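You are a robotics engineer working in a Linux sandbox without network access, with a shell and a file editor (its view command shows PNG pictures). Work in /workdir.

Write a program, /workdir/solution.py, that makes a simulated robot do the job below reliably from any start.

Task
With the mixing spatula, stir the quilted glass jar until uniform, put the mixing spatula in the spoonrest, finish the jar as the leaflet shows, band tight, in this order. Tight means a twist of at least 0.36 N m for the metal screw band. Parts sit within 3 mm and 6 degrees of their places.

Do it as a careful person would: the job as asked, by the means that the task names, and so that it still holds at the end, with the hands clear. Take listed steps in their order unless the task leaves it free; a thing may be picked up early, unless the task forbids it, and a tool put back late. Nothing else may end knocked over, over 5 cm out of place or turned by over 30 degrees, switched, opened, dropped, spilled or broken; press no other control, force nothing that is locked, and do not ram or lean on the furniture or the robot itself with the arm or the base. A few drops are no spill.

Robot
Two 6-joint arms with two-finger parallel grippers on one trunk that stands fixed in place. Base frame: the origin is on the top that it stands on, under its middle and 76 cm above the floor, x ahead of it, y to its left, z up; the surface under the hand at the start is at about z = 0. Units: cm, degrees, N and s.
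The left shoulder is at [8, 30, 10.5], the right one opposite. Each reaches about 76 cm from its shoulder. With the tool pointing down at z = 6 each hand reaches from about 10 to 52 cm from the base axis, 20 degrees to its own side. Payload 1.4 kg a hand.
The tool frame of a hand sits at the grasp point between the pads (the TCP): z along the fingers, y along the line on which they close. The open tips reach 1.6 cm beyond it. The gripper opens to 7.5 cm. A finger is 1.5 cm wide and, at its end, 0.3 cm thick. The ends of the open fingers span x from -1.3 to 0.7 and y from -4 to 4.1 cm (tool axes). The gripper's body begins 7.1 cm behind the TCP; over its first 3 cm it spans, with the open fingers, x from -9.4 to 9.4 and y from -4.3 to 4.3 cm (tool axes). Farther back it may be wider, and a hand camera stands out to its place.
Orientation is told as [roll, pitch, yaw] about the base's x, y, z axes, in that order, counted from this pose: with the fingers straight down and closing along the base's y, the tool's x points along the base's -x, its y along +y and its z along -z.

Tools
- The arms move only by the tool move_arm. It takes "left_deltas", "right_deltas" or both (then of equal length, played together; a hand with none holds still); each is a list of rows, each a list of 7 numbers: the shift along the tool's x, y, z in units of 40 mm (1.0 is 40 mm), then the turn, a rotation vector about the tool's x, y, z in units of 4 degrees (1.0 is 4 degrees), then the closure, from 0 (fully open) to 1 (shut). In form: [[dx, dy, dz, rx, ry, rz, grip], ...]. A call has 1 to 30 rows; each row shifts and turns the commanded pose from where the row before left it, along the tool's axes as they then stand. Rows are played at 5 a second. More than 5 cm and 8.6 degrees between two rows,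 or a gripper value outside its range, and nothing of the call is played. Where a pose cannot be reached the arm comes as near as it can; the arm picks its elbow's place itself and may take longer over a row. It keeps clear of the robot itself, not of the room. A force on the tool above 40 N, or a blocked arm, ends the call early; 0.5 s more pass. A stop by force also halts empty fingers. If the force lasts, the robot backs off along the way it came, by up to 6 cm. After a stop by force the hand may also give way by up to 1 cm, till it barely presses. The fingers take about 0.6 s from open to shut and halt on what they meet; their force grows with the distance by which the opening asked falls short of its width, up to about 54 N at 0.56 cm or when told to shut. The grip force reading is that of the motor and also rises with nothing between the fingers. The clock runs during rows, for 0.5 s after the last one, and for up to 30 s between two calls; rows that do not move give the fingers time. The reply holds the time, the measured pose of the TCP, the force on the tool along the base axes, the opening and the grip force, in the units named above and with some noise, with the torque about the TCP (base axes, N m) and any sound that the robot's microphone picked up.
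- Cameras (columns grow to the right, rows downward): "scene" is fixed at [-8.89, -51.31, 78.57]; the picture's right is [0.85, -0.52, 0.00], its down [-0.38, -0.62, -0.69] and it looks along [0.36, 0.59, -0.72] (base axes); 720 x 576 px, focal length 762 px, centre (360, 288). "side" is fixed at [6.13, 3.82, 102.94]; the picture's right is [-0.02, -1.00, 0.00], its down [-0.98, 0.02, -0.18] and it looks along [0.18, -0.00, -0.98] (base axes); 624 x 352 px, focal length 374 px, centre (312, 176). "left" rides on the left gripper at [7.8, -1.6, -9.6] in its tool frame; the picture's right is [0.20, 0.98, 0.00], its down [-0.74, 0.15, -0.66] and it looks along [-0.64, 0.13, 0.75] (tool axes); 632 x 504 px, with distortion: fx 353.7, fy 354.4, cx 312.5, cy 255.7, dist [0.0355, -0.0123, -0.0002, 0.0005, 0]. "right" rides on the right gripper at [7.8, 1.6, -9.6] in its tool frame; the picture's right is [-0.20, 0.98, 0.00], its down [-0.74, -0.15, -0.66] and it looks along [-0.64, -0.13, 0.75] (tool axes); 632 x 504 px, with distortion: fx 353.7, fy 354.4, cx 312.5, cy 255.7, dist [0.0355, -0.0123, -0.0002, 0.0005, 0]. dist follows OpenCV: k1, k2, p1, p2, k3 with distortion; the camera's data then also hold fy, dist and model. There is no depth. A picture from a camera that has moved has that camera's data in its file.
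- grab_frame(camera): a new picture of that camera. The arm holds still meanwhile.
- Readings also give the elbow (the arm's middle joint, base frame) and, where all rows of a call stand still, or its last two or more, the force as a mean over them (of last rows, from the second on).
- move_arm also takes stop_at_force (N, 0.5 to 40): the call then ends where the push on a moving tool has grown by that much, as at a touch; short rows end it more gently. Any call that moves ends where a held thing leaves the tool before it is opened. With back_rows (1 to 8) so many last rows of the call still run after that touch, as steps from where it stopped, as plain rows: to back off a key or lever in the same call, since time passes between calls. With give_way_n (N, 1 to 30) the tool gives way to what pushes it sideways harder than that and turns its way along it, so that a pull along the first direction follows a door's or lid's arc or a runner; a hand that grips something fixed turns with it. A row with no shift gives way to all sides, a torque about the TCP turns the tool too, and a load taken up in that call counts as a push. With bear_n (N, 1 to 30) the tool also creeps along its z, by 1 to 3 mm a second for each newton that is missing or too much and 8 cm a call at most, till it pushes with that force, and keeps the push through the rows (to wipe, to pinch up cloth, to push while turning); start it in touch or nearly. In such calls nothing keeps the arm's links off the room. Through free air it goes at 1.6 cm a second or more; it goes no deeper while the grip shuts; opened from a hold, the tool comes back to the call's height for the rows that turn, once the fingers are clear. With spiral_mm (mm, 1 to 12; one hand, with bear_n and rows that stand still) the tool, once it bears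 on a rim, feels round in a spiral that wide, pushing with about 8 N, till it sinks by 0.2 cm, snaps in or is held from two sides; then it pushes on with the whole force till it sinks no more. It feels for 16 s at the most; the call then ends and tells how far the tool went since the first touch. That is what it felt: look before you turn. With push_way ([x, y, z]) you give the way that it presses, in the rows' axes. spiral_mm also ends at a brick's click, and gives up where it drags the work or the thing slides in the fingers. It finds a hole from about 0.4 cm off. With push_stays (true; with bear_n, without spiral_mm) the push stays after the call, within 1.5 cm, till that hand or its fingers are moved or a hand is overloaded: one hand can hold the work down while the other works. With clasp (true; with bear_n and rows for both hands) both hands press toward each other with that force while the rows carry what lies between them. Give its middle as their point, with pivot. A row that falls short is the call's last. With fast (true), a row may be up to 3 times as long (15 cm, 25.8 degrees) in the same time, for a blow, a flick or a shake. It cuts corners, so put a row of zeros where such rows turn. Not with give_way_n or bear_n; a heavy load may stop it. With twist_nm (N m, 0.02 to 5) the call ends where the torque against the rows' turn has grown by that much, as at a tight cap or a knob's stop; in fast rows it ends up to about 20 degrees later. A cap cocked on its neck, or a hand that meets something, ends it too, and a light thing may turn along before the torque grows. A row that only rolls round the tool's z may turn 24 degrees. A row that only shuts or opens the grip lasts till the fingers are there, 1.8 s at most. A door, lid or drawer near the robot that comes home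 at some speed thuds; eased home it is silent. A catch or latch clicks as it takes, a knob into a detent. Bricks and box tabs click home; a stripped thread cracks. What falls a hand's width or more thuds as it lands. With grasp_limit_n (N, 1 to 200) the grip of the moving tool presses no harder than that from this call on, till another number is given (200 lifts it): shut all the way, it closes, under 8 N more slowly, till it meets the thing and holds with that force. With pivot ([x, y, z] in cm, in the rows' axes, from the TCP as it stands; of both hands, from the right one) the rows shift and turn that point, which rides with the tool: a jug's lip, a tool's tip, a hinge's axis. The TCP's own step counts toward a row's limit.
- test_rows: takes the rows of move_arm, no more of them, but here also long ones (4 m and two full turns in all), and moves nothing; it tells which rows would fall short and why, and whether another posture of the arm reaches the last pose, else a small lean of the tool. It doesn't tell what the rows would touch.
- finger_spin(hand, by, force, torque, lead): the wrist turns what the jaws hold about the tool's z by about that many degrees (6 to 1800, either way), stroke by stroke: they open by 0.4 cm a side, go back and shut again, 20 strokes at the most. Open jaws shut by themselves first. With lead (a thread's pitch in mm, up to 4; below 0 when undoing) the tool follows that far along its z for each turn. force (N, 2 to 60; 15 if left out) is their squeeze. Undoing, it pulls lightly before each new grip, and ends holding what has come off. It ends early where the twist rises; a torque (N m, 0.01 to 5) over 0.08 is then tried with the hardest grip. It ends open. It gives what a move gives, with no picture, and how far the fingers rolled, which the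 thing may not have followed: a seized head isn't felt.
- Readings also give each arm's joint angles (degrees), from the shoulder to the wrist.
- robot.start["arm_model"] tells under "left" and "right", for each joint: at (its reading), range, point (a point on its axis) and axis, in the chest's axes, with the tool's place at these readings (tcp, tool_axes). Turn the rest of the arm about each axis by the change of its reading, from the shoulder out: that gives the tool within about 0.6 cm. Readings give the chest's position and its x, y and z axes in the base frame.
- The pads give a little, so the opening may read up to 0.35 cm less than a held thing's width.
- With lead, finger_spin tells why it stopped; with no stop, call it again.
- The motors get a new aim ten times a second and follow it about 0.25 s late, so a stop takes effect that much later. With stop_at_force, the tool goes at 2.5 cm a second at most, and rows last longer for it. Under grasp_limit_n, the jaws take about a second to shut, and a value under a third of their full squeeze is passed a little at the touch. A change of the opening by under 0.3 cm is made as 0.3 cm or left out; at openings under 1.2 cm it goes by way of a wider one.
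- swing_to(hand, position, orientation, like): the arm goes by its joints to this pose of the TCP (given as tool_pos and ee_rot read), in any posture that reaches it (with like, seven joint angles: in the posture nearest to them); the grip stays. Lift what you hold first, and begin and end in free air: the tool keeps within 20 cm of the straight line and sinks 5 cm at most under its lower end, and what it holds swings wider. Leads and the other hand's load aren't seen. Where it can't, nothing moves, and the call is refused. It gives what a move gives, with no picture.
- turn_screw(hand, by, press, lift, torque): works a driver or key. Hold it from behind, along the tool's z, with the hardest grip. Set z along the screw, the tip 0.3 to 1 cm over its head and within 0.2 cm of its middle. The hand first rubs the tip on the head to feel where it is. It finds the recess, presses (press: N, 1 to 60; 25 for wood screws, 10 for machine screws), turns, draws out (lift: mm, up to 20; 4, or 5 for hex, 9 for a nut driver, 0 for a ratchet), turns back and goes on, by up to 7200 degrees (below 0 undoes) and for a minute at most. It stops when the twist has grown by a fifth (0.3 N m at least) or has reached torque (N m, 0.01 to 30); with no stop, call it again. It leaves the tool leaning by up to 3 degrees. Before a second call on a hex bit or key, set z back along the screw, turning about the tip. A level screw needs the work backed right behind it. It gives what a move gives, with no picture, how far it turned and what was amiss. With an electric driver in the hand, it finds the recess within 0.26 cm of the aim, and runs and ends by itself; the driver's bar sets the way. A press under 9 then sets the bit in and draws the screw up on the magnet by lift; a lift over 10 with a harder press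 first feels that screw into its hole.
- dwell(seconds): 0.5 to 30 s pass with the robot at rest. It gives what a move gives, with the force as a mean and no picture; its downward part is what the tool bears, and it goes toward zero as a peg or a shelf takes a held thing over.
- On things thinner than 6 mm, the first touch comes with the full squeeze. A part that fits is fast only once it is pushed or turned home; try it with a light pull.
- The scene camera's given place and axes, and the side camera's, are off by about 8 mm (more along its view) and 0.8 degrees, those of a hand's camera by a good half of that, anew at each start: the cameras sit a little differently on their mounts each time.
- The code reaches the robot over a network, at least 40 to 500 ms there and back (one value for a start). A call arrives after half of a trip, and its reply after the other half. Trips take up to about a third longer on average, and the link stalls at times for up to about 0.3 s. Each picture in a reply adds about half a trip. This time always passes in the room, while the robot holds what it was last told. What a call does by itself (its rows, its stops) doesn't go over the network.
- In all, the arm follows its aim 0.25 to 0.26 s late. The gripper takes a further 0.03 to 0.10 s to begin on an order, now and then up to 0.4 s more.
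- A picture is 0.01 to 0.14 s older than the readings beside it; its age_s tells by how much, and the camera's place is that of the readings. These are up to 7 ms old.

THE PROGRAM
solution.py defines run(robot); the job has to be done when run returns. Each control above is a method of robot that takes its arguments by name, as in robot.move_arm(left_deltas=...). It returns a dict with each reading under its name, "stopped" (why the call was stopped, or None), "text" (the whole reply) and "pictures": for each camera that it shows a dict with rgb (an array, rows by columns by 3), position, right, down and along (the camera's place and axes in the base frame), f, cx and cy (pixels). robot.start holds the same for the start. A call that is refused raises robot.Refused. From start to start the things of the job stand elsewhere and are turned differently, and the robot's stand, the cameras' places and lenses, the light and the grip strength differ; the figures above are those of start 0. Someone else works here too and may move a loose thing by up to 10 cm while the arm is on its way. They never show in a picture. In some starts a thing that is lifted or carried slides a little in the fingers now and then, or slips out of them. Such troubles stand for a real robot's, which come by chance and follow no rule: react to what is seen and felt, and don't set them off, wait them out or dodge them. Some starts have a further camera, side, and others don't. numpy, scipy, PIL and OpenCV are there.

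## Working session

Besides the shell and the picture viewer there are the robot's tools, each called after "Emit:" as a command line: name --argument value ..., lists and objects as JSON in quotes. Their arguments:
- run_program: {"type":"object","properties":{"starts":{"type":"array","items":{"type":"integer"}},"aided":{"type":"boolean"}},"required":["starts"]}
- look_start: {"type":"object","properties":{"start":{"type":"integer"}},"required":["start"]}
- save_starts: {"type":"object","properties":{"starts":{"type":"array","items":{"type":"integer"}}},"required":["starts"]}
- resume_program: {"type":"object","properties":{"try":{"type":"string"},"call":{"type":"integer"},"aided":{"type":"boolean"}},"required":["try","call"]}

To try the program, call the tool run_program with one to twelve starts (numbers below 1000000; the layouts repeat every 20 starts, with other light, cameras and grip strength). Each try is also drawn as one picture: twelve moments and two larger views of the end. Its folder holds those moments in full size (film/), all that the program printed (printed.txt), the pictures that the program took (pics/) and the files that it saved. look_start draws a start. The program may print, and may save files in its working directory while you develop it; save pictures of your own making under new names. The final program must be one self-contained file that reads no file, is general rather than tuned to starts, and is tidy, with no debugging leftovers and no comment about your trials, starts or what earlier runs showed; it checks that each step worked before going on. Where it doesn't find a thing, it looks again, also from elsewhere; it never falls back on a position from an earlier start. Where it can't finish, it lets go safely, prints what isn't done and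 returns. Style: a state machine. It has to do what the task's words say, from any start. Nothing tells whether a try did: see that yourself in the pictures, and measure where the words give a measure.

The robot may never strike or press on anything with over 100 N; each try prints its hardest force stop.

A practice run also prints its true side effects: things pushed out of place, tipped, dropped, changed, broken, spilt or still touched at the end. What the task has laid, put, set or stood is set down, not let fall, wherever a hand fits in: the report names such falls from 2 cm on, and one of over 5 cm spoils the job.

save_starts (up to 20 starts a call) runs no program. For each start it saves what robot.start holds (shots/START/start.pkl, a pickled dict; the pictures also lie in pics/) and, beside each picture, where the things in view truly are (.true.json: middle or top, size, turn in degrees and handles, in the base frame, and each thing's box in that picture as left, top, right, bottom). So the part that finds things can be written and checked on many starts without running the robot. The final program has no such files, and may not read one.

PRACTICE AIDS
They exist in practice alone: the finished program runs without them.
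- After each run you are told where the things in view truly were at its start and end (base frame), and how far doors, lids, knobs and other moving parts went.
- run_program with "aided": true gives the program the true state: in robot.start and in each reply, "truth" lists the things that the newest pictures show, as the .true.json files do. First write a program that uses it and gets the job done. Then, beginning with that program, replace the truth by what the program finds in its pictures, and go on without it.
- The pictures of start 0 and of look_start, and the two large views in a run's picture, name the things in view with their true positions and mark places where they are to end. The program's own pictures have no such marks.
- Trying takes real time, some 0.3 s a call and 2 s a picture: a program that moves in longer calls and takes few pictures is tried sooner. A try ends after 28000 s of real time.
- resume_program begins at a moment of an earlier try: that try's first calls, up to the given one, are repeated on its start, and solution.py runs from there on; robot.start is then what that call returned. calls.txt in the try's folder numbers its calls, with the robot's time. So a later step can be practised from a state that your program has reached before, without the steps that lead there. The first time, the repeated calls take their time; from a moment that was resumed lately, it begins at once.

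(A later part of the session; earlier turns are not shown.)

View /workdir/tmp/b.png

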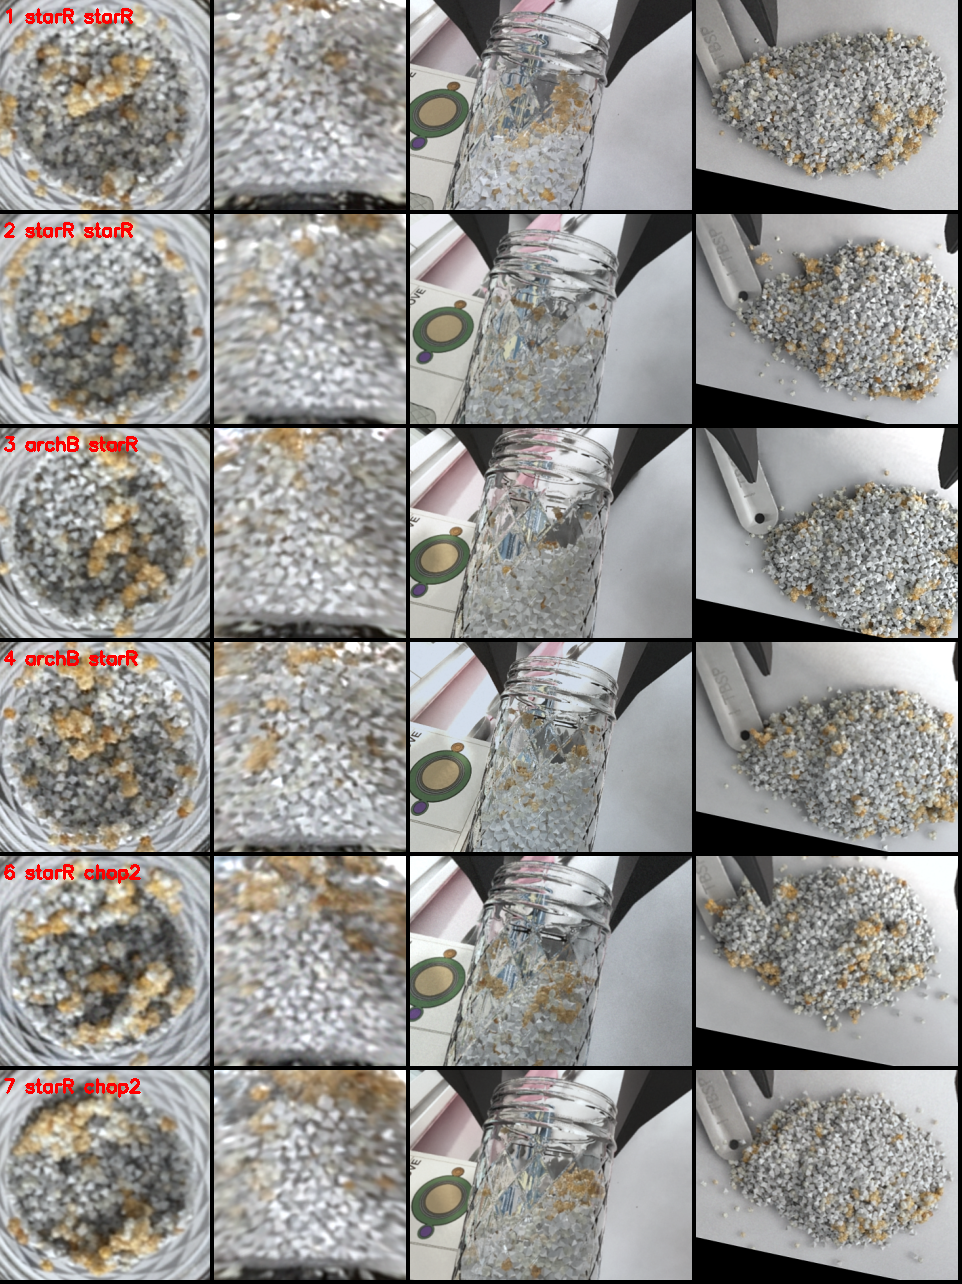

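View /workdir/tmp/a.png

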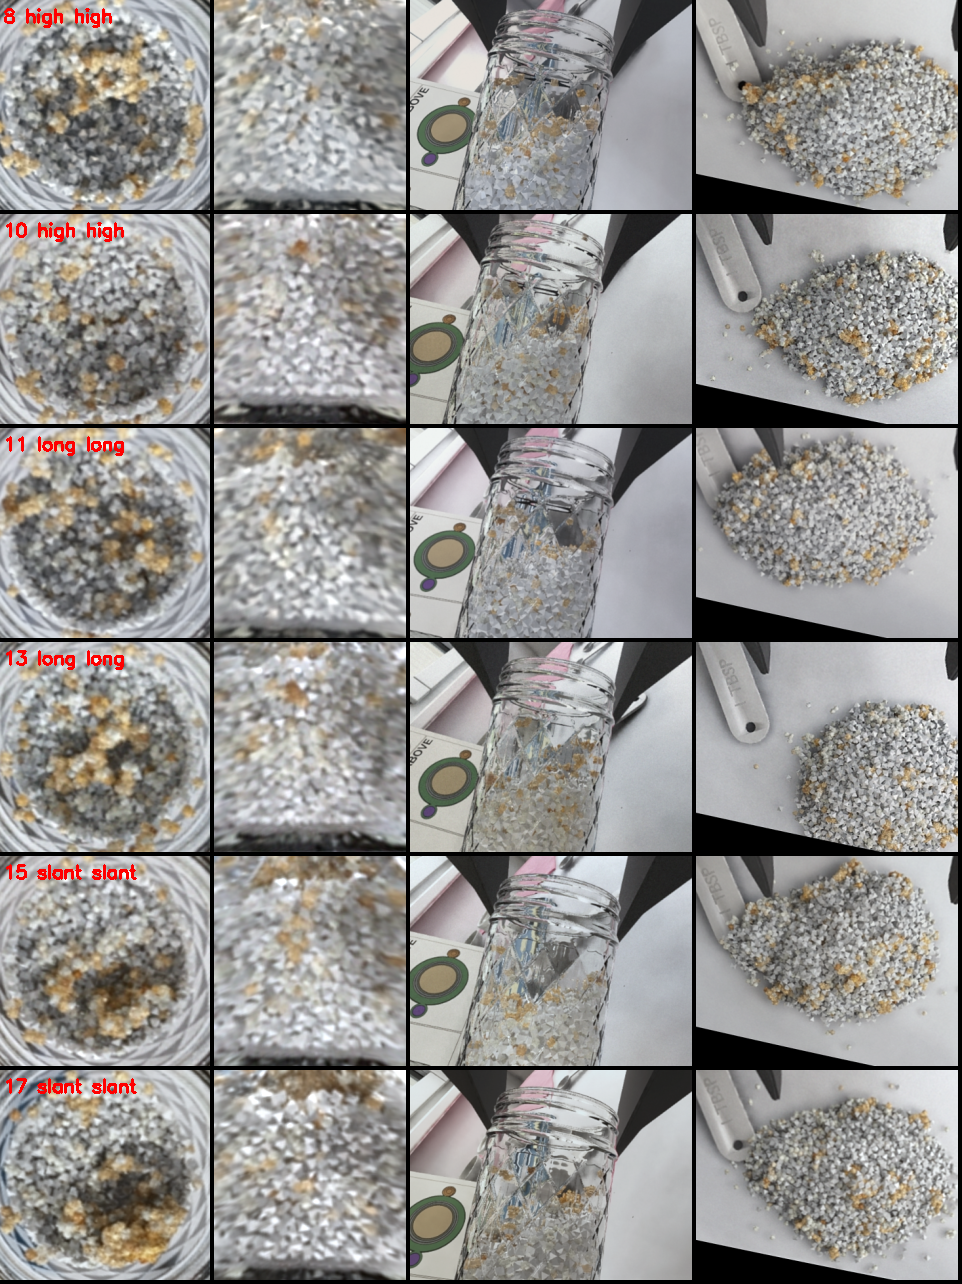

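```bash
cd /workdir; ls runs | tr '\n' ' ' | cut -c1-1500; echo; for r in 064_start16 065_start16; do echo == $r; cut -c1-170 runs/$r/log.txt | tail -n +12 | head -44; done
```

```text
002_start8 003_start0 003_start13 003_start8 004_start8 005_start8 006_start0 006_start13 006_start8 007_start8 008_start8 009_start8 010_start8 011_start8 012_start8 013_start8 014_start8 015_start8 016_start8 017_start8 018_start8 019_start8 020_start8 021_start8 022_start8 023_start8 024_start8 025_start8 026_start8 027_start8 028_start8 029_start8 030_start8 031_start8 032_start8 033_start8 034_start8 035_start8 036_start8 037_start8 038_start8 039_start8 040_start8 041_start8 042_start8 043_start8 044_start8 045_start8 046_start0 046_start13 046_start14 047_start14 048_start14 049_start0 049_start13 049_start14 049_start5 050_start0 050_start13 050_start14 051_start0 052_start0 052_start13 052_start14 053_start14 054_start1 054_start2 054_start3 055_start1 055_start10 055_start11 055_start2 055_start3 055_start4 055_start6 055_start7 055_start9 056_start12 056_start14 056_start15 056_start16 056_start17 056_start18 056_start19 056_start5 057_start15 057_start16 057_start17 057_start19 057_start20 057_start21 057_start22 057_start23 057_start24 057_start26 058_start14 058_start15 058_start16 058_start17 058_start19 058_start20 058_start21 058_start22 058_start23 058_start24 058_start26 058_start5 059_start27 059_start28 059_start29 059_start30 059_start31 059_start32 059_start33 059_start34 059_start35 059_start36 059_start37 059_start38 060_start15 060_start27 060_start33 060_start34 060_start40 060_start41 060_start42 060_start43 060_start45 060_start50 060_start52 060_

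== 064_start16
== take the spatula call 62 t 99.6 17:23:45
   fit 21 spatula  ['r66'] [ 22.58 -16.19  -0.18] y4 t0 q0.71 d0.24 T [21.4, -16.1, 0.3] 
   fit 22 spatula  ['r68'] [ 22.64 -16.14  -0.14] y5 t0 q0.64 d0.08 T [21.4, -16.1, 0.3] 
   land 74 [0.07 0.11 0.35]
   shut 75 1.07 [-0.4 -0.2  1.2]
== stir call 76 t 149.6 17:24:27
   fit 23 jar  ['l80', 'l82'] [31.83  5.4  -0.49] y0 t0 q0.56 d0.09 T [31.1, 5.1, 5.1] 
   fit 24 spatula _held ['l80', 'l82'] [31.68  5.41 20.23] y-10 t90 q0.75 d0.33 T [30.9, 5.0, 20.6] 90
   shut 85 6.51 [-1.1  1.1 -0.2]
look 178.0 [31.1, 4.9, 19.6] t90 | jar [31.1, 5.1, 5.1] y-90.0 t0 17:25:12
   fit 25 spatula _held ['l88'] [31.89  5.31 18.99] y92 t90 q0.84 d0.14 T [31.1, 4.9, 19.6] 90
look 209.1 [31.1, 5.1, 19.4] t95 | jar [31.1, 5.1, 5.1] y-90.0 t0 17:30:28
   fit 26 spatula _held ['l95'] [31.86  5.51 18.74] y112 t96 q0.77 d0.32 T [31.1, 5.1, 19.4] 95
look 240.4 [31.3, 5.3, 19.1] t93 | jar [31.1, 5.0, 5.1] y-90.0 t0 17:35:03
== lay the spatula in the spoonrest call 105 t 245.8 17:35:11
   fit 27 spoonrest  ['r110'] [42.84 -6.61 -0.71] y91 t0 q0.65 d0.49 T [42.0, -7.5, 0.4] 
   fit 28 spatula _held ['r110'] [42.8  -7.41  6.85] y91 t2 q0.56 d0.29 T [41.8, -7.8, 7.4] 5
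!! lay the spatula in the spoonrest 110 the spatula does not lie in the hand as it should
== take the spatula call 114 t 266.8 17:35:52
   land 119 [0.26 0.18 0.48]
   shut 121 1.15 [-0.4 -0.7  0.8]
      ~ 122 spatula [ 21.9 -16.    0.3] y2 t0
   fit 29 spatula  ['r124'] [ 22.99 -15.93  -0.1 ] y3 t0 q0.59 d0.41 T [21.9, -16.0, 0.3] 
   fit 30 spatula  ['r127'] [ 23.02 -16.08  -0.2 ] y3 t0 q0.72 d0.18 T [21.9, -16.0, 0.3] 
   fit 31 spatula  ['r129'] [ 23.03 -15.97  -0.17] y3 t0 q0.61 d0.11 T [21.9, -16.0, 0.3] 
   land 132 [0.1  0.1  0.39]
   shut 133 1.07 [-0.5 -0.3 -0. ]
== stir call 134 t 303.3 17:36:59
# 135 move_arm stopped in row 10 (right hand): the held thing left the tool; the commanded pose is now the measured one {'stopped in row 10 (right hand)': 'the held thing
!! stir 136 the spatula slipped out of the hand
      ~ 137 spatula [ 19.2 -11.1   0.3] y-1 t0
== lay the spatula in the spoonrest call 140 t 312.0 17:37:12
   fit 32 spoonrest  ['r144'] [42.82 -6.67 -0.7 ] y91 t0 q0.93 d0.07 T [42.0, -7.5, 0.4] 
end call 144 t 320.2 17:37:27 support [np.int64(3725), np.int64(3076)]
== 065_start16
== take the spatula call 62 t 99.5 18:26:38
   fit 21 spatula  ['r66'] [ 22.55 -16.28  -0.19] y4 t0 q0.74 d0.24 T [21.4, -16.1, 0.3] 
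   fit 22 spatula  ['r68'] [ 22.55 -16.23  -0.17] y5 t0 q0.65 d0.06 T [21.4, -16.1, 0.3] 
   land 71 [0.14 0.09 0.34]
   shut 72 1.07 [-1.1 -0.9  2. ]
== stir call 73 t 145.6 18:27:17
   fit 23 jar  ['l77', 'l79'] [31.85  5.36 -0.39] y0 t0 q0.58 d0.10 T [31.1, 5.1, 5.1] 
   fit 24 spatula _held ['l77', 'l79'] [32.02  5.43 20.35] y136 t91 q0.78 d0.28 T [31.1, 5.1, 20.6] 90
   shut 82 6.51 [-0.6  0.5  0.2]
   fit 25 spatula _held ['l85'] [32.    5.26 19.02] y137 t90 q0.80 d0.15 T [31.1, 5.0, 19.5] 89
look 233.0 [30.9, 5.0, 19.6] t91 | jar [31.2, 5.0, 5.1] y-90.0 t0 18:40:37
   fit 26 spatula _held ['l96'] [31.9   5.27 19.09] y105 t92 q0.71 d0.13 T [30.9, 5.0, 19.6] 91
hold (np.float64(0.4318926468896236), np.float64(3.7114591009130375))
   shut 108 6.51 [-1.1  0.2  0.2]
   fit 27 spatula _held ['l111'] [31.98  5.38 19.22] y-14 t89 q0.72 d0.10 T [31.0, 5.1, 19.7] 89
look 325.9 [30.9, 5.3, 19.5] t91 | jar [31.3, 5.0, 5.1] y-90.0 t0 18:54:03
   fit 28 spatula _held ['l122'] [31.84  5.57 18.96] y121 t93 q0.62 d0.28 T [30.9, 5.3, 19.5] 91
hold (np.float64(0.6180218565190486), np.float64(6.157818400507141))
   shut 134 6.47 [-1.1  1.5 -0.2]
      ~ 135 jar [31.3  4.9  5.1] y-91 t0
   fit 29 spatula _held ['l137'] [31.65  5.54 19.12] y-64 t89 q0.71 d0.19 T [30.7, 5.2, 19.6] 88
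# 140 move_arm stopped in row 14 (right hand): the held thing left the tool; the commanded pose is now the measured one {'stopped in row 14 (right hand)': 'the held thing
!! stir 141 the spatula slipped out of the hand
      ~ 142 spatula [32.5  7.2 10.7] y-113 t79
      ~ 144 spatula [32.4  7.2 10.6] y-109 t79
== take the spatula call 146 t 381.2 18:58:09
      ~ 155 spatula [32.2  7.3 10.5] y-104 t77
   find spatula [48.81 18.72 -0.12] 89 T [32.1, 7.3, 10.5] -102.0
!! take the spatula 163 the right hand cannot get at the spatula
== take the spatula call 167 t 432.6 19:01:35
!! take the spatula 167 the right hand cannot get at the spatula
== take the spatula call 171 t 437.9 19:01:40
!! take the spatula 171 the right hand cannot get at the spatula
== take the spatula call 175 t 441.8 19:01:43
!! take the spatula 175 the right hand cannot get at the spatula
end call 181 t 451.3 19:01:52 support [np.int64(3650), np.int64(3118)]
```

```bash
cd /workdir && cat src/f_bench.py src/g_take.py; sed -n 1,60p src/e_things.py
```

```text
# ---------------------------------------------------------------- the bench

# Postures in which a hand's camera sees the table from many sides.
LOOKOUTS = {
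    "left": [(0, -10, 95, 75, 90, -30), (-5, -30, 110, 75, 90, -90), (25, -25, 110, 80, 115, -95),
             (40, 0, 110, 80, 135, -80), (40, -5, 95, 80, 115, -100), (80, -25, 125, 75, 140, -95),
             (35, -20, 105, 82, 90, 0), (-5, -10, 115, 75, 45, 50), (0, -25, 120, 80, 45, 80),
             (5, -20, 100, 75, 65, 60), (10, 10, 85, 80, 65, 90), (25, -15, 120, 30, 70, 100),
             (45, -5, 90, 80, 75, 85), (40, -15, 95, 75, 95, 95)],
    "right": [(0, -10, 95, 75, 90, -30), (-5, -30, 110, 75, 90, -90), (50, -10, 115, 55, 125, -100),
              (55, 10, 75, 80, 105, -100), (75, -5, 105, 75, 135, -95), (60, -15, 105, 80, 120, -75),
              (35, -20, 105, 82, 90, 0), (40, 0, 90, 80, 65, 80), (15, 15, 90, 80, 40, 65),
              (20, 0, 110, 70, 45, 90), (-5, -15, 115, 70, 40, 85), (10, -20, 125, 35, 40, 75),
              (25, -25, 120, 65, 50, 85), (5, -30, 110, 80, 60, 70)]}


class Bench:
    """The robot and what it knows of the things before it."""

    def __init__(self, robot):
        self.rig = Rig(robot)
        self.left, self.right = self.arms = self.rig.left, self.rig.right
        self.places = {Mast: pose()}         # where each thing was last seen
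        self.origins = {}                    # where each thing was picked up
        self.clutter = np.zeros((0, 3))      # where other things stand
        self.table = 0.0                     # the table's height under the jar
        self.crown = Jar                     # the part by which the jar is best measured
        self.rounds, self.blends = 0, []     # rounds of stirring, and the look after each
        self.axis = None                     # where the jar stood before the lid hid its rim
        self.proud, self.twist = 0.0, 0.0    # how high the band stands over its seat, and how tight
        self.crease = None                   # the pose of the label's crease in the hand
        self.tries = 0                       # how often the present step has failed
        self.flaws = []                      # what went wrong and cannot be mended

    def arm_for(self, thing):
        return self.right if thing in (Spatula, Spoonrest) else self.left

    def park(self, *arms):
        for arm in arms:
            if np.abs(arm.goal - PARKED).max() > 3:
                arm.travel(PARKED, still=0)

    def look_round(self, arm, postures):
        views = []
        arm.preset()
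        for posture in postures:
            arm.swing(posture, still=2)
            views.append(arm.look())
        arm.swing(PARKED)
        return views

    def survey(self):
        """Calibrate both arms on the scene and find what stands in it."""
        self.park(*self.arms)
        views_of = {arm: self.look_round(arm, LOOKOUTS[arm.side]) for arm in self.arms}
        calibrate(self.arms, views_of)
        require(min(arm.support for arm in self.arms) > 150, "the pictures do not fit together")
        survey = Survey(views_of[self.left] + views_of[self.right])
        self.clutter = survey.covered()
        for thing in THINGS:
            frame = survey.find(thing)
            if frame is not None:
                self.places[thing] = frame
        for thing, frame in self.places.items():
            self.clutter = self.clutter[thing.distance(frame, self.clutter) > 2.5]
        self.table = self.place(Jar)[2, 3]

    def place(self, thing):
        """Where a thing is; if that is not known, the free hands look for it from all sides."""
        arms = sorted(self.arms, key=lambda arm: arm is not self.arm_for(thing))
        views = []
        for arm, first in itertools.product(arms, (0, 1)):
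            if thing not in self.places and not arm.held:
                self.park(*self.arms)
                views += self.look_round(arm, LOOKOUTS[arm.side][first::2])
                frame = Survey(views).find(self.crown if thing is Jar else thing, thing is Jar)
                if frame is not None:
                    self.places[thing] = self.foot(frame) if thing is Jar else frame
        require(thing in self.places, f"the {thing.name} is nowhere to be seen")
        return self.places[thing]

    def foot(self, crown):
        """The pose of the jar under its crown."""
        return shifted(crown, (self.table - crown[2, 3]) * Z)

    def measure(self, thing, views, doubt=0.35, beside=(), height_doubt=0.25):
        """Find a thing anew near where it was; if it is not there, it counts as lost."""
        spread = (doubt, doubt, height_doubt, 0, 0, 4 * (len(thing.yaws) > 1))
        frame, share = locate([*thing.edges, *beside], self.places.pop(thing), views, spread)
        require(share > thing.least, f"the {thing.name} is no longer where it was")
        self.places[thing] = frame
        return frame

    def measure_jar(self, views):
        """Measure the jar by its crown, and give the crown's pose."""
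        self.places[self.crown] = shifted(self.places.pop(Jar), (self.crown.seat + self.proud) * Z)
        frame = self.measure(self.crown, views, height_doubt=0.15 + 0.1 * (self.crown is Jar))
        self.places[Jar] = self.foot(frame)
        return frame

    def measure_held(self, arm, views, spread, leeway=1.0):
        """See how a thing lies in the hand."""
        self.note_hold(arm, *fit_edges(arm.held.edges, arm.pose @ arm.hold, views, spread), leeway)

    @staticmethod
    def note_hold(arm, frame, share, leeway=1.0):
        if share > arm.held.least:
            arm.hold = inverse(arm.pose) @ frame
        shift, angle = gap(arm.hold @ arm.held.grasp, pose())
        arm.askew = share <= arm.held.least or max(shift / 1.2, angle / 9) > leeway
        require(not arm.askew, f"the {arm.held.name} does not lie in the hand as it should")

    def room_for(self, arm, thing, tool):
        """How near a hand that takes a thing comes to the known things, and to the others."""
        hand = apply(tool, arm.outline(thing.room))
        known = min(other.distance(place, hand).min()
                    for other, place in self.places.items() if other not in (thing, Board, Spoonrest))
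        low = hand[hand[:, 2] < HEADROOM, None, :2]
        return known, np.linalg.norm(low - self.clutter[:, :2], axis=2).min(initial=np.inf)

    def best_grasp(self, arm, thing, grasps):
        """Of some grasps and a thing's equal turns, choose those that leave the hand most room."""
        def merit(choice):
            tool = choice[0] @ choice[1]
            known, unknown = self.room_for(arm, thing, tool)
            joints = arm.margin(tool, shifted(tool, 3 * Z))
            if joints < 1:
                return -np.inf
            camera = apart(tool @ arm.mount, pose(arm.base))
            askew = abs(wrap(heading(-tool[:3, 0]) - arm.bearing_of(tool)))
            return (2 * min(known, 2) + min(unknown, 3) + min(joints, 10) / 5
                    + min(camera, 15) / 2 - askew / 150)

        frames = [self.places[thing] @ level(0, angle) for angle in thing.turns]
        for frame, grasp in sorted(itertools.product(frames, grasps), key=merit, reverse=True):
            if merit((frame, grasp)) > -np.inf and arm.may_go(shifted(frame @ grasp, 3 * Z), frame @ grasp):
                self.places[thing] = frame
                return grasp
        raise StepFailed(f"the {arm.side} hand cannot get at the {thing.name}")

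    def overhand(self, tool):
        """The right arm's posture for a pose with its camera on top."""
        seed = np.array([self.right.bearing_of(self.places[Jar]) - 26, 26, 72, 79, 25, 93])
        return self.right.posture(tool, seed)

    def watch(self):
        """Bring the right hand's camera to where it overlooks the top of the jar."""
        arm, jar = self.right, self.place(Jar)
        rotation = hand_turn(arm.bearing_of(jar) - 137, -70)
        sight = arm.mount[:3, 3] + 28.5 * arm.mount[:3, :3] @ unit((0, -0.38, 1))
        tool = pose(jar[:3, 3] + 11.5 * Z - rotation @ sight, rotation)
        if gap(arm.target, tool)[0] > 2:
            arm.travel(self.overhand(tool))
            arm.open()

    def both_views(self):
        """The crown's pose for the left hand, and both hands' pictures, made to agree on it."""
        own, other = self.left.look(), self.right.look()
        seen = self.measure_jar([other])
        crown = self.measure_jar([own])
        error = crown[:3, 3] - seen[:3, 3]
        other.camera, other.tool = shifted(other.camera, error), shifted(other.tool, error)
        return shifted(seen, error), [own, other]


# ---------------------------------------------------------------- taking and letting go

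def over(arm, tool, height):
    """The pose that high over another, or as high as the arm can hold it."""
    while height > 2 and arm.margin(shifted(tool, height * Z)) < 2:
        height -= 1
    return shifted(tool, height * Z)


def pick_up(bench, thing, grasps):
    """Grip a thing after two closer looks at it, and lift it."""
    arm = bench.arm_for(thing)
    bench.place(thing)
    grasp = bench.best_grasp(arm, thing, grasps)
    entry = pose(thing.entry * X) @ grasp
    beside = SLEEVE if thing in (Scoop, Vial) else ()
    arm.preset(thing.room)
    arm.travel(arm.posture(over(arm, bench.places[thing] @ entry, 7)))
    place = bench.measure(thing, [arm.look()], 0.45, beside)
    arm.move(shifted(place @ entry, 2 * Z), speed=6, still=1)
    place = bench.measure(thing, [arm.look()], 0.2, beside)
    short = arm.land(place @ entry, 1.7)
    require(short < 0.8, f"the fingers did not get down beside the {thing.name}")
    if thing.entry:
        arm.move(place @ grasp, speed=3, still=1)
    arm.shut(thing.squeeze)
    require(abs(arm.opening - thing.width) < 0.3, f"the fingers missed the {thing.name}")
    hold = inverse(arm.pose) @ place
    off_centre = (hold @ grasp)[1, 3]
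    arm.held, arm.hold, bench.origins[thing] = thing, shifted(hold, -off_centre * Y), place
    arm.askew = False
    del bench.places[thing]
    arm.move(over(arm, arm.target, 4), speed=4)


def take(bench, thing):
    """Have a thing in the hand; one that has turned in the fingers is set down and taken anew."""
    arm = bench.arm_for(thing)
    if arm.held and arm.askew:
        put_back(bench, arm)
    if not arm.held:
        pick_up(bench, thing, [thing.grasp])


def let_go(arm, width, lift):
    """Ease the push and the squeeze, so that nothing springs; then open and rise."""
    arm.press(0, arm.push_point)
    if arm.closure == 1 and arm.opening > 0.3:
        arm.shut(1)
    arm.open(width)
    arm.shift(lift * Z, speed=4, still=1)


def set_down(bench, arm, place):
    """Lower what a hand holds onto a place, let go, and see that it lies there."""
    thing, tool = arm.held, place @ inverse(arm.hold)
    arm.land(shifted(tool, -0.3 * Z), 2)
    bench.places[thing] = place
    let_go(arm, thing.room, 3)
    return bench.measure(thing, [arm.look()])


def put_back(bench, arm):
    """Set what a hand holds down where it was taken."""
    place = bench.origins[arm.held]
    arm.travel(arm.posture(over(arm, place @ inverse(arm.hold), 5)))
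    set_down(bench, arm, place)


def back_away(arm):
    """Get a hand out of whatever it was doing; what it carries, it keeps."""
    arm.anchor()
    if arm.held:
        way = Z
    else:
        way = -arm.pose[:3, 2]
        if arm.closure == 1 and arm.opening > 0.3:
            arm.open(arm.opening + 1.2)
    length = 4
    while length and arm.chain.margin(arm.joints_for(shifted(arm.target, length * way), arm.goal)) < 0:
        length -= 1
    arm.shift(length * way, speed=4)


def hook(arm, top, radius, tilt, twist=0.0):
    """Put a held ring over a rim: come down tilted, catch the rim with its low side, level it.

    top is the rim's pose, with the low side at its -x; twist is the ring's turn against it.
    """
    def tool(angle, slack, depth):
        ring = top @ pose((-radius - slack, 0, -depth), turn(-angle * Y)) @ level(radius * X, twist)
        return ring @ inverse(arm.hold)

    slack, depth = tilt / 22, tilt / 25
    arm.move(tool(tilt, slack, -1.5), speed=6)
    arm.move(tool(tilt, slack, depth), speed=3)
    arm.move(tool(tilt, -0.4, depth), tool(tilt / 2, -0.4, depth), tool(0, -0.3, depth),
             tool(0, 0, depth + 0.1), speed=1.2, still=1)
    arm.dip(0.8, arm.hold[:3, 3])
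    return top[2, 3] - (arm.pose @ arm.hold)[2, 3]


# ---------------------------------------------------------------- the things

def mirrored(corners, z):
    """Outline of a flat shape that is alike on both sides of its x axis."""
    half = [(x, y, z) for x, y in corners]
    return Outline(half + [(x, -y, z) for x, y, _ in half[::-1]] + half[:1])


class Thing:
    """A thing's shape, in its own frame, how it shows on a plan and how it is held."""

    size = (0, 0, 0)
    heights = (0.0,)     # what it may be found standing on
    yaws = (0,)          # the turns to look for it in
    top = 0.0            # the height at which it shows best
    least = 0.5          # the least share of its edges that a picture of it shows
    seat = 0.0           # the height of its place on the jar
    rim = 0.0            # the radius of the ring that it shows there
    grasp = np.eye(4)    # the pose of the hand that holds it
    entry = 0.0          # how far ahead of that the hand comes down
    turns = (0,)         # the turns that leave it as it is
    room = FULL_OPENING  # the opening that the hand comes with
    width = 0.0          # the opening that it is held with
    squeeze = FULL_SQUEEZE

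    @classmethod
    def corners(cls):
        return np.array(list(itertools.product((-0.5, 0.5), (-0.5, 0.5), (0, 1)))) * cls.size

    @classmethod
    def distance(cls, frame, points):
        """About how far points are from the thing when it stands at frame."""
        local, half = apply(inverse(frame), points), np.array(cls.size[:2]) / 2
        beside = np.maximum(np.abs(local[:, :2]) - half + half.min(), 0)
        beside = np.maximum(np.linalg.norm(beside, axis=1) - half.min(), 0)
        return np.hypot(beside, np.maximum(local[:, 2] - cls.size[2], 0))


class Jar(Thing):
    name, size, top, least, rim = "jar", (6.6, 6.6, 10.1), 10.1, 0.45, 3.15
    width, neck = 6.12, 6.53
    edges = [Circle(3.13, 10.05, arc=(80, 180), tube=0.13), Circle(3.0, 10.12, arc=(100, 180)),
             Circle(3.13, 10.05, arc=(0, 70), tube=-0.13),
             Circle(3.0, 0.4, arc=(0, 60)), Flanks((3.0, 0.6), (3.2, 7))]

    @staticmethod
    def looks(plan, yaw):
        return plan.ring(3.15) / 0.35


class Lid(Thing):
    name, size, heights, seat = "lid", (6.7, 6.7, 0), (2.2, 0.3, 1.2), 10.3
    grasp, turns = tips_at((0, 0, -0.5), hand_turn(0)), range(-180, 180, 10)
    width, squeeze, rim = 6.62, 20, 3.3
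    edges = [Circle(3.35, -0.05, arc=(60, 180)), Circle(2.64, -0.05)]

    @staticmethod
    def looks(plan, yaw):
        dark = around(plan.light, 4.5, 5.5) - around(plan.light, 0, 2)
        return plan.ring(3.3) / 0.5 * degree(dark, 0.5) * degree(around(plan.warm, 0, 3) + 0.3, 0.2)
```

```bash
cd /workdir && grep -H "slipped\|does not lie\|left the tool" runs/0[4-6]*/printed.txt runs/0[4-6]*/log.txt 2>/dev/null | grep -v "^.*# [0-9]* move_arm" | sed 's/runs\///; s/\/\(log\|printed\).txt//' | cut -c1-140 | sort -u | head -50; sed -n 60,100p src/e_things.py
```

```text
049_start14:! stir 97  the spatula slipped out of the hand
049_start14:!! stir 97 the spatula slipped out of the hand
050_start13:! stick the label on 105  the left arm stopped: stopped in row 3 (left hand): the held thing left the tool; the commanded pose i
050_start13:!! stick the label on 105 the left arm stopped: stopped in row 3 (left hand): the held thing left the tool; the commanded pose i
051_start0:! stick the label on 102  the left arm stopped: stopped in row 1 (left hand): the held thing left the tool; the commanded pose is
051_start0:!! stick the label on 102 the left arm stopped: stopped in row 1 (left hand): the held thing left the tool; the commanded pose is
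055_start9:! stir 75  the spatula slipped out of the hand
055_start9:!! stir 75 the spatula slipped out of the hand
056_start5:! stir 94  the spatula slipped out of the hand
056_start5:!! stir 94 the spatula slipped out of the hand
057_start15:! stick the label on 297  the left arm stopped: stopped in row 11 (left hand): the held thing left the tool; the commanded pose 
057_start15:!! stick the label on 297 the left arm stopped: stopped in row 11 (left hand): the held thing left the tool; the commanded pose 
057_start26:! take the spatula 74  the spatula slipped out of the hand
057_start26:!! take the spatula 74 the spatula slipped out of the hand
059_start27:! stir 111  the spatula does not lie in the hand as it should
059_start27:!! stir 111 the spatula does not lie in the hand as it should
059_start34:! stir 117  the spatula does not lie in the hand as it should
059_start34:!! stir 117 the spatula does not lie in the hand as it should
060_start57:! stir 125  the spatula slipped out of the hand
060_start57:!! stir 125 the spatula slipped out of the hand
063_start75:  the spatula does not lie in the hand as it should
063_start81:  the collar slipped out of the hand
064_start10:! lay the spatula in the spoonrest 107  the spatula does not lie in the hand as it should
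064_start10:! lay the spatula in the spoonrest 166  the spatula does not lie in the hand as it should
064_start10:!! lay the spatula in the spoonrest 107 the spatula does not lie in the hand as it should
064_start10:!! lay the spatula in the spoonrest 166 the spatula does not lie in the hand as it should
064_start13:! lay the spatula in the spoonrest 182  the spatula does not lie in the hand as it should
064_start13:! lay the spatula in the spoonrest 254  the spatula does not lie in the hand as it should
064_start13:! stir 172  the spatula does not lie in the hand as it should
064_start13:! stir 244  the spatula does not lie in the hand as it should
064_start13:!! lay the spatula in the spoonrest 182 the spatula does not lie in the hand as it should
064_start13:!! lay the spatula in the spoonrest 254 the spatula does not lie in the hand as it should
064_start13:!! stir 172 the spatula does not lie in the hand as it should
064_start13:!! stir 244 the spatula does not lie in the hand as it should
064_start16:! lay the spatula in the spoonrest 110  the spatula does not lie in the hand as it should
064_start16:! stir 136  the spatula slipped out of the hand
064_start16:!! lay the spatula in the spoonrest 110 the spatula does not lie in the hand as it should
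064_start16:!! stir 136 the spatula slipped out of the hand
065_start16:! stir 141  the spatula slipped out of the hand
065_start16:!! stir 141 the spatula slipped out of the hand
065_start9:! stir 75  the spatula slipped out of the hand
065_start9:!! stir 75 the spatula slipped out of the hand
        return plan.ring(3.3) / 0.5 * degree(dark, 0.5) * degree(around(plan.warm, 0, 3) + 0.3, 0.2)


class Band(Thing):
    name, size, heights, top, seat = "band", (7.3, 7.3, 1.6), (0.0, 0.9), 1.2, 8.9
    grasp, turns = tips_at((0, 0, 0.5), hand_turn(0)), range(-180, 180, 10)
    entry, width, pitch, rim, least = 3.0, 7.2, 0.635, 3.3, 0.45
    edges = [Circle(2.83, 1.6, arc=(0, 120)), Circle(3.37, 1.44, arc=(80, 180), tube=0.14),
             Circle(3.56, 0.19, arc=(0, 85), tube=0.12), Flanks((3.52, 0.5), (3.52, 1.3))]

    @staticmethod
    def looks(plan, yaw):
        hollow = around(plan.light, 0, 1.8) - around(plan.light, 2.4, 3.6)
        return (plan.ring(3.3) / 0.5 * degree(hollow, 0.15)
                * degree(0.08 - around(plan.green, 3, 4), 0.05))


class Label(Thing):
    name, size, heights, seat, least = "label", (4.8, 4.8, 0), (3.9,), 10.3, 0.55
    edges = [Circle(radius, 0) for radius in (2.4, 2.15, 2.05)]
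    front = [Outline([radius * direction(angle) for angle in range(-100, 101, 10)])
             for radius in (2.4, 2.15, 2.05)]

    @staticmethod
    def looks(plan, yaw):
        pale = around(plan.light, 0, 2) - around(plan.light, 2.7, 3.3)
        return plan.ring(2.4) / 0.5 * degree(pale, 0.5)


class Collar(Thing):
    name, size, heights, top, seat = "collar", (8.1, 11.6, 1.5), (0.9, 0.0), 1.5, 9.3
    grasp, turns = tips_at((0, 4.95, 0.65), hand_turn(-90, 22)), (0, 180)
    room, width, squeeze = 2.9, 1.82, 40
    yaws, ear, least, rim = range(-90, 90, 10), 4.8, 0.42, 3.9
    edges = [Circle(3.0, 1.5), Circle(3.9, 1.5, arc=(100, 180)), Circle(4.03, 0.05, arc=(0, 70)),
             Circle(0.57, 1.5, -ear), Circle(0.97, 1.5, -ear),
             Circle(0.57, 1.5, ear), Circle(0.97, 1.5, ear)]

    @staticmethod
    def looks(plan, yaw):
        green = degree(plan.green, 0.15)
```

```bash
cd /workdir && sed -n 75,219p src/b_arm.py; sed -n 249,417p src/b_arm.py
```

```text
        centres = np.vstack([(points[:4] + points[1:5]) / 2, points[5], apply(tool, HAND_CENTRE)])
        weights = np.outer(LINK_MASSES, -0.0981 * Z)
        torques = [np.cross(centres[j:] - points[j], weights[j:]).sum(0) @ axes[j]
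                   for j in range(6)]
        return FLEX * torques


class View:
    """A picture with the pose of its camera."""

    def __init__(self, picture, camera):
        self.rgb = np.ascontiguousarray(picture["rgb"], np.uint8)
        self.grey = cv2.cvtColor(self.rgb, cv2.COLOR_RGB2GRAY)
        self.focal = np.array([picture["f"], picture.get("fy", picture["f"])], float)
        self.centre = np.array([picture["cx"], picture["cy"]], float)
        self.distortion = np.array(picture.get("dist", np.zeros(5)), float)
        self.camera = camera
        self.joints = self.tool = self.opening = None

    def project(self, points):
        local = apply(inverse(self.camera), points)
        xy = np.clip(local[..., :2] / np.maximum(local[..., 2:], 0.01), -30, 30)
        r2 = np.minimum((xy * xy).sum(-1, keepdims=True), 2)
        k1, k2 = self.distortion[:2]
        return xy * (1 + k1 * r2 + k2 * r2 * r2) * self.focal + self.centre

    def local_rays(self, pixels):
        """Unit directions of pixels in the camera's own axes."""
        raw = (np.asarray(pixels, float).reshape(-1, 1, 2) - self.centre) / self.focal
        xy = cv2.undistortPoints(raw, np.eye(3), self.distortion).reshape(-1, 2)
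        return unit(np.c_[xy, np.ones(len(xy))])


def stated_camera(picture):
    axes = np.array([picture["right"], picture["down"], picture["along"]], float).T
    return pose(picture["position"], Rotation.from_matrix(axes).as_matrix())


def tips_at(position, rotation):
    """The tool pose with the fingers' ends at a position."""
    return pose(position, rotation) @ pose(-TIP)


class Arm:
    """One arm, steered in true (calibrated) poses, with its joints' friction fed forward."""

    def __init__(self, rig, side):
        start = rig.robot.start
        self.rig, self.side = rig, side
        self.chain = Chain(start, side)
        self.base = self.chain.points[0]
        self.stated_mount = inverse(self.chain.tool) @ stated_camera(start["pictures"][side])
        self.mount, self.offsets, self.support = self.stated_mount, np.zeros(6), 0
        self.joints = self.goal = self.chain.home      # read and wanted joint angles
        self.lead = np.zeros(6)                        # the motors' aim is goal + lead
        self.slack = np.zeros(6)
        self.aim = None                                # the commanded pose, where known
        self.push, self.push_point = 0.0, TIP          # a downward push, and where it acts
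        self.closure, self.squeeze = 0.0, FULL_SQUEEZE
        self.held, self.hold = None, np.eye(4)         # what it grips, and its pose in the hand
        self.askew = False                             # whether that needs a new grip
        self.note(start)

    def note(self, reply):
        """Take in the readings of a reply."""
        def reading(name):
            return np.array(reply[f"{self.side}_{name}"], float)

        rotation = Rotation.from_euler("xyz", reading("ee_rot"), degrees=True).as_matrix() @ DOWN
        coarse = reading("joint angles")[JOINTS]
        fine = self.chain.solve(pose(reading("tool_pos"), rotation), coarse)
        joints = coarse if fine is None else fine
        self.slack = np.clip(self.slack + joints - self.joints, -PLAY, PLAY)
        self.joints = joints
        self.force = reading("mean force" if f"{self.side}_mean force" in reply else "wrist_force")
        self.torque = reading("wrist_torque")
        self.opening = float(reading("grip_width"))

    def true_pose(self, joints):
        return self.chain.forward(joints + self.chain.sag(joints) + self.offsets)

    @property
    def pose(self):
        return self.true_pose(self.joints - self.slack)

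    @property
    def target(self):
        return self.true_pose(self.goal)

    def joints_for(self, tool, seed=None):
        """Readings at which the hand truly has this pose, or None."""
        if seed is None:
            swivel = heading(tool[:3, 3] - self.base) * self.chain.axes[0, 2]
            seed = np.array([swivel, 15, 90, 55, 90, 0])
        joints = self.chain.solve(tool, seed + self.offsets)
        if joints is None:
            return None
        joints[5] = wrap(joints[5])
        return joints - self.offsets - self.chain.sag(joints)

    def posture(self, tool, seed=None):
        """Readings for a pose; where the wrist cannot bend so far, the hand leans a little."""
        axis = np.cross(direction(self.bearing_of(tool)), Z)
        for lean in np.arange(0, 15, 0.5):
            joints = self.joints_for(tips_at(apply(tool, TIP), turn(lean * axis) @ tool[:3, :3]), seed)
            if joints is not None and joints[3] < self.chain.high[3] - 1:
                break
        require(self.chain.margin(joints) >= 0,
                f"the {self.side} hand cannot reach {tool[:3, 3].round(1)}")
        return joints

    def bearing_of(self, frame):
        return heading(frame[:3, 3] - self.base)

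    def margin(self, *tools):
        """Least room to a joint limit over a run of poses."""
        least, joints = np.inf, None
        for tool in tools:
            joints = self.joints_for(tool, joints)
            least = min(least, self.chain.margin(joints))
        return least

    def may_go(self, *tools):
        """Whether the robot lets the hand through these poses; it keeps it off its own body."""
        if self.aim is None:
            self.play([], still=1)
        aims = [self.aim] + [self.chain.forward(self.joints_for(tool)) for tool in tools]
        steps = [inverse(a) @ b for a, b in zip(aims, aims[1:])]
        rows = [np.r_[step[:3, 3] / 4, turn_vector(step) / 4, self.closure].tolist() for step in steps]
        reply = self.rig.robot.test_rows(**{f"{self.side}_deltas": rows})
        return "robot's body" not in reply["text"]

    def anchor(self):
        """Give the motors an aim that is known again: where the arm stands."""
        joints = np.clip(self.joints, self.chain.low + 1, self.chain.high - 1)
        tool = self.chain.forward(joints)
        angles = Rotation.from_matrix(tool[:3, :3] @ DOWN).as_euler("xyz", degrees=True)
        try:
            self.rig.call("swing_to", hand=self.side, position=tool[:3, 3].tolist(),
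                          orientation=angles.tolist(), like=np.insert(joints, 2, 0).tolist())
            self.aim = tool
        except self.rig.robot.Refused:
            self.aim = None
        self.goal, self.lead, self.push = joints, np.zeros(6), 0.0

    def send(self, rows):
        try:
            reply = self.rig.call("move_arm", **{f"{self.side}_deltas": rows}, grasp_limit_n=self.squeeze)
        except self.rig.robot.Refused as refusal:
            self.anchor()
            raise StepFailed(f"a move of the {self.side} arm was refused: {refusal}")
        stopped = reply["stopped"] or any("out of reach" in key for key in reply)
        if stopped:
            self.anchor()
        if self.held and self.opening < 0.4 * self.held.width:
            lost, self.held = self.held, None
            raise StepFailed(f"the {lost.name} slipped out of the hand")
        require(not stopped, f"the {self.side} arm stopped: {reply['stopped'] or 'out of reach'}")

    def swing(self, *postures, pace=1.0, still=0):
        """Go through postures on straight lines in joint space."""
        path, last = [], self.goal
        for posture in np.array(postures, float):
            samples = [self.chain.forward(q) for q in np.linspace(last, posture, 9)]
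            length, angle = 8 * np.max([gap(a, b) for a, b in zip(samples, samples[1:])], 0)
            count = int(max(length / 2.8, angle / 6, np.abs(posture - last).max() / 8) / pace) + 1
            path += list(np.linspace(last, posture, count + 1)[1:])
            last = posture
        self.play(path, still)

    def outline(self, opening):
        """Points on the surface of the hand, in the tool's frame."""
        finger = FINGER + Y * opening / 2
        finger = np.array([(a + b) / 2 for a, b in itertools.combinations_with_replacement(finger, 2)])
        return np.vstack([finger, finger * (1, -1, 1), PALM, apply(self.mount, CAMERA_BODY)])

    def raised(self, joints):
        """A posture nearby in which the hand and its load are clear of all that stands."""
        points = self.outline(FULL_OPENING * (1 - self.closure))
        if self.held:
            points = np.vstack([points, apply(self.hold, self.held.corners())])
        for _ in range(40):
            tool = self.true_pose(joints)
            x, y, z = apply(tool, points).T
            low, close = z.min() < HEADROOM, np.hypot(x, y).min() < MAST_ROOM
            if not (low or close):
                break
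            moved = self.joints_for(shifted(tool, 0.6 * (Z if low else X)), joints)
            joints = moved if self.chain.margin(moved) > 2 else joints - (SHOULDER if low else SWIVEL)
        return joints

    def travel(self, posture, still=1):
        """Go to a posture over all that stands on the table."""
        way = [self.raised(joints) for joints in np.linspace(self.goal, posture, 10)]
        self.swing(*way, posture, still=still)

    def follow(self, tools, still=0):
        """Run through tool poses, one row each."""
        path = [self.goal]
        for tool in tools:
            path.append(self.posture(tool, path[-1]))
        self.play(path[1:], still)

    def move(self, *tools, speed=10.0, still=0):
        """Go through tool poses on straight lines, at speed cm a second."""
        path, last = [], self.target
        for tool in tools:
            length, angle = gap(last, tool)
            count = int(max(5 * length / speed, angle / min(6, 2 + speed / 2))) + 1
            path += [blend(last, tool, (k + 1) / count) for k in range(count)]
            last = tool
        self.follow(path, still)

    def shift(self, by, speed=6.0, still=0):
        self.move(shifted(self.target, by), speed=speed, still=still)

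    def settle(self, tool, point=TIP, within=0.05, tries=8):
        """Bring a point of the tool exactly over its place at the given pose.

        Only the wrist moves. It backs off and comes again each time, since a
        sticking joint does not follow a small change of its aim.
        """
        wanted, overshoot = apply(tool, point), np.zeros(6)
        for count in range(tries):
            error = (wanted - apply(self.pose, point))[:2]
            if np.linalg.norm(error) < within * (1 + count / 12):
                break
            levers = np.radians(self.levers(self.joints, point))[3:, :2]
            change = np.linalg.solve(levers @ levers.T + 0.002 * np.eye(3), levers @ error)
            goal = self.joints + np.r_[0, 0, 0, np.clip(change, -2, 2)]
            back, forth = -WRIST * (FRICTION + 0.6), WRIST * (0.8 * FRICTION - overshoot)
            self.send([self.row(goal, lead) for lead in (back, back, forth)])
            overshoot += (self.joints - goal) / (count + 2)
        self.goal, self.lead = self.joints, self.goal + self.lead - self.joints

    def dip(self, depth, point=TIP):
        """Lower a point of the tool by the shoulder alone; the other joints stay stuck."""
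        depth = max(0, depth)
        angle = -depth / np.radians(self.levers(self.joints, point))[1, 2]
        goals = np.linspace(self.joints, self.joints + SHOULDER * angle, int(depth / 0.2) + 3)
        self.send([self.row(goal, SHOULDER * FRICTION) for goal in [*goals, goals[-1], goals[-1]]])
        self.goal = self.joints

    def land(self, tool, height, point=TIP, within=0.07):
        """Come down exactly on a pose from a height over it; tells how much too high it ends."""
        joints = self.posture(tool, self.goal)
        above = self.true_pose(joints + SHOULDER * height / np.radians(self.levers(joints, point))[1, 2])
        self.move(above, speed=4)
        self.settle(above, point, within)
        self.dip(apply(self.pose, point)[2] - apply(tool, point)[2], point)
        return apply(self.pose, point)[2] - apply(tool, point)[2]

    def press(self, force, point=TIP):
        """Bear straight down on what a point of the tool touches."""
        self.push_point = point
        rows = []
        for self.push in np.linspace(self.push, force, int(abs(force - self.push) / 4) + 2):
            rows.append(self.row(self.goal, self.lead))
        self.send(rows + [self.row(self.goal, self.lead) for _ in range(3)])

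    def levers(self, joints, point):
        """How a point of the tool moves for a radian of each joint."""
        tool, points, axes = self.chain.frames(joints + self.offsets)
        return np.cross(axes, apply(tool, point) - points)

    def preset(self, width=FULL_OPENING):
        """Give the fingers an opening during the next move."""
        self.closure, self.held = float(np.clip(1 - width / FULL_OPENING, 0, 1)), None

    def open(self, width=FULL_OPENING):
        self.preset(width)
        self.play([], still=2)
        self.squeeze = FULL_SQUEEZE

    def shut(self, squeeze=FULL_SQUEEZE):
        self.closure, self.squeeze = 1.0, squeeze
        self.play([], still=4)

    def one_sided(self, widths, finger):
        """Run through openings while the finger on that side (1 or -1) stays where it is."""
        start, rows = self.target @ pose(finger * Y * FULL_OPENING * (1 - self.closure) / 2), []
        for width in widths:
            self.preset(width)
            goal = self.posture(start @ pose(-finger * Y * width / 2), self.goal)
            rows.append(self.row(goal, np.clip(self.lead + 5 * (goal - self.goal), -FRICTION, FRICTION)))
        self.send(rows)

    def look(self):
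        picture = self.rig.robot.grab_frame(camera=self.side)["pictures"][self.side]
        view = View(picture, self.pose @ self.mount)
        view.tool, view.opening = self.pose, self.opening
        view.joints = self.joints - self.slack + self.chain.sag(self.joints)
        return view


class Rig:
    """The robot with its two arms."""

    def __init__(self, robot):
        self.robot = robot
        self.left, self.right = Arm(self, "left"), Arm(self, "right")

    def call(self, name, **arguments):
        reply = getattr(self.robot, name)(**arguments)
        self.left.note(reply)
        self.right.note(reply)
        return reply

    def feel(self):
        """Take force readings at rest."""
        self.call("dwell", seconds=0.6)
```

```bash
cd /workdir && for r in 049_start14 055_start9 056_start5 057_start26 060_start57 065_start9; do echo == $r; grep -B4 -A3 "!! .*spatula slipped" runs/$r/log.txt | cut -c1-130; done; grep -n "^1[34][0-9]\b" runs/065_start16/calls.txt | cut -c1-200 | sed -n 8,14p; sed -n 100,175p src/e_things.py | grep -n "class Spatula" -A26
```

```text
== 049_start14
      ~ 94 spatula [ 23.2 -16.    0.6] y19 t1
   shut 94 1.26 [ 0.2  0.4 -0.2]
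== stir call 95 t 176.2 01:44:17
# 96 move_arm stopped in row 5 (right hand): the held thing left the tool; the commanded pose is now the measured one {'stopped in
!! stir 97 the spatula slipped out of the hand
      ~ 98 spatula [ 20.4 -16.5   0.3] y18 t0
== take the spatula call 102 t 183.7 01:44:25
   find spatula [ 20.04 -16.49   0.4 ] 19 T [20.4, -16.5, 0.3] 18.0
== 055_start9
   land 71 [0.07 0.15 0.38]
   shut 72 1.1 [-0.3 -0.5  1.7]
== stir call 73 t 146.8 04:38:07
# 74 move_arm stopped in row 4 (right hand): the held thing left the tool; the commanded pose is now the measured one {'stopped in
!! stir 75 the spatula slipped out of the hand
== lay the spatula in the spoonrest call 79 t 154.7 04:38:15
   fit 23 spoonrest  ['r84'] [41.26 -6.97 -0.65] y89 t0 q0.89 d0.42 T None 
end call 84 t 165.8 04:38:26 support [np.int64(2016), np.int64(2273)]
== 056_start5
   land 90 [0.18 0.22 0.36]
   shut 91 1.07 [-0.8 -1.6  2.4]
== stir call 92 t 194.2 05:25:14
# 93 move_arm stopped in row 4 (right hand): the held thing left the tool; the commanded pose is now the measured one {'stopped in
!! stir 94 the spatula slipped out of the hand
      ~ 95 spatula [ 21.8 -18.    0.3] y-3 t0
== take the spatula call 99 t 203.3 05:25:25
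   find spatula [ 20.98 -17.61   0.53] -1 T [21.8, -18.0, 0.3] -3.0
== 057_start26
   fit 22 spatula  ['r68'] [ 27.27 -15.6    0.02] y-23 t0 q0.54 d0.14 T [26.5, -16.3, 0.3] 
   land 71 [ 0.08 -0.01  0.36]
   shut 72 1.1 [-1.9 -1.5  3.6]
# 73 move_arm stopped in row 6 (right hand): the held thing left the tool; the commanded pose is now the measured one {'stopped in
!! take the spatula 74 the spatula slipped out of the hand
      ~ 75 spatula [ 25.3 -16.9   0.3] y-25 t0
== take the spatula call 78 t 141.9 06:59:32
   find spatula [ 25.77 -16.28   0.06] -23 T [25.3, -16.9, 0.3] -25.0
== 060_start57
   land 121 [0.08 0.14 0.26]
   shut 122 1.16 [-0.9 -1.6  2.2]
== stir call 123 t 246.4 12:27:49
# 124 move_arm stopped in row 10 (right hand): the held thing left the tool; the commanded pose is now the measured one {'stopped 
!! stir 125 the spatula slipped out of the hand
      ~ 126 spatula [ 20.6 -12.1   0.3] y1 t0
== take the spatula call 130 t 256.4 12:28:01
   find spatula [ 20.34 -12.08  -0.  ] 1 T [20.6, -12.1, 0.3] 1.0
== 065_start9
   land 71 [-0.01  0.2   0.33]
   shut 72 1.1 [-0.7 -1.1  1.6]
== stir call 73 t 146.5 18:27:28
# 74 move_arm stopped in row 6 (right hand): the held thing left the tool; the commanded pose is now the measured one {'stopped in
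!! stir 75 the spatula slipped out of the hand
      ~ 76 spatula [ 22.9 -16.9   0.3] y-15 t0
== take the spatula call 79 t 154.8 18:27:34
   find spatula [ 21.98 -16.66   0.32] -16 T [22.9, -16.9, 0.3] -15.0
137:137 360.4 s grab_frame
138:138 362.8 s move_arm
139:139 369.7 s move_arm
140:140 373.5 s move_arm
141:141 374.4 s swing_to
142:142 375.3 s swing_to
143:143 376.6 s move_arm
30:class Spatula(Thing):
31-    name, size, heights, yaws = "spatula", (17.5, 2.1, 0.3), (0.3,), range(-180, 180, 5)
32-    grasp, room, width = tips_at((-3, 0, -0.1), hand_turn(0, 27)), 3.2, 1.05
33-    middle_grasps = [tips_at((0, 0, -0.3), hand_turn(yaw)) for yaw in (0, 180)]
34-    edges = [mirrored([(-8.75, 0.68), (3, 0.45), (4.5, 1.03), (8.3, 1.03), (8.75, 0.6)], 0)]
35-    tip = 8.75 * X
36-
37-    @staticmethod
38-    def looks(plan, yaw):
39-        def contrast(xs, half):
40-            beside = [patch(plan.yellow, yaw, xs, (y - 0.4, y + 0.4)) for y in (-1 - half, 1 + half)]
41-            return degree(patch(plan.yellow, yaw, xs, (-half, half)) - np.maximum(*beside), 0.25)
42-
43-        parts = [contrast((-8.5, -3), 0.5), contrast((-3, 3), 0.4), contrast((4.5, 8.5), 1.0)]
44-        return np.min(parts, 0) + np.mean(parts, 0)
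45-
46-
47-class Spoonrest(Thing):
48-    name, size, top, yaws, turns = "spoonrest", (21, 7, 1), 1.0, range(0, 180, 6), (0, 180)
49-    edges = [mirrored([(-10.5, 1.5), (-9.9, 2.9), (-8.5, 3.5), (8.5, 3.5), (9.9, 2.9), (10.5, 1.5)], 1)]
50-
51-    @staticmethod
52-    def looks(plan, yaw):
53-        return patch(degree(-plan.warm, 0.45), yaw, (-10.5, 10.5), (-3.5, 3.5))
54-
55-
56-class Board(Thing):
```

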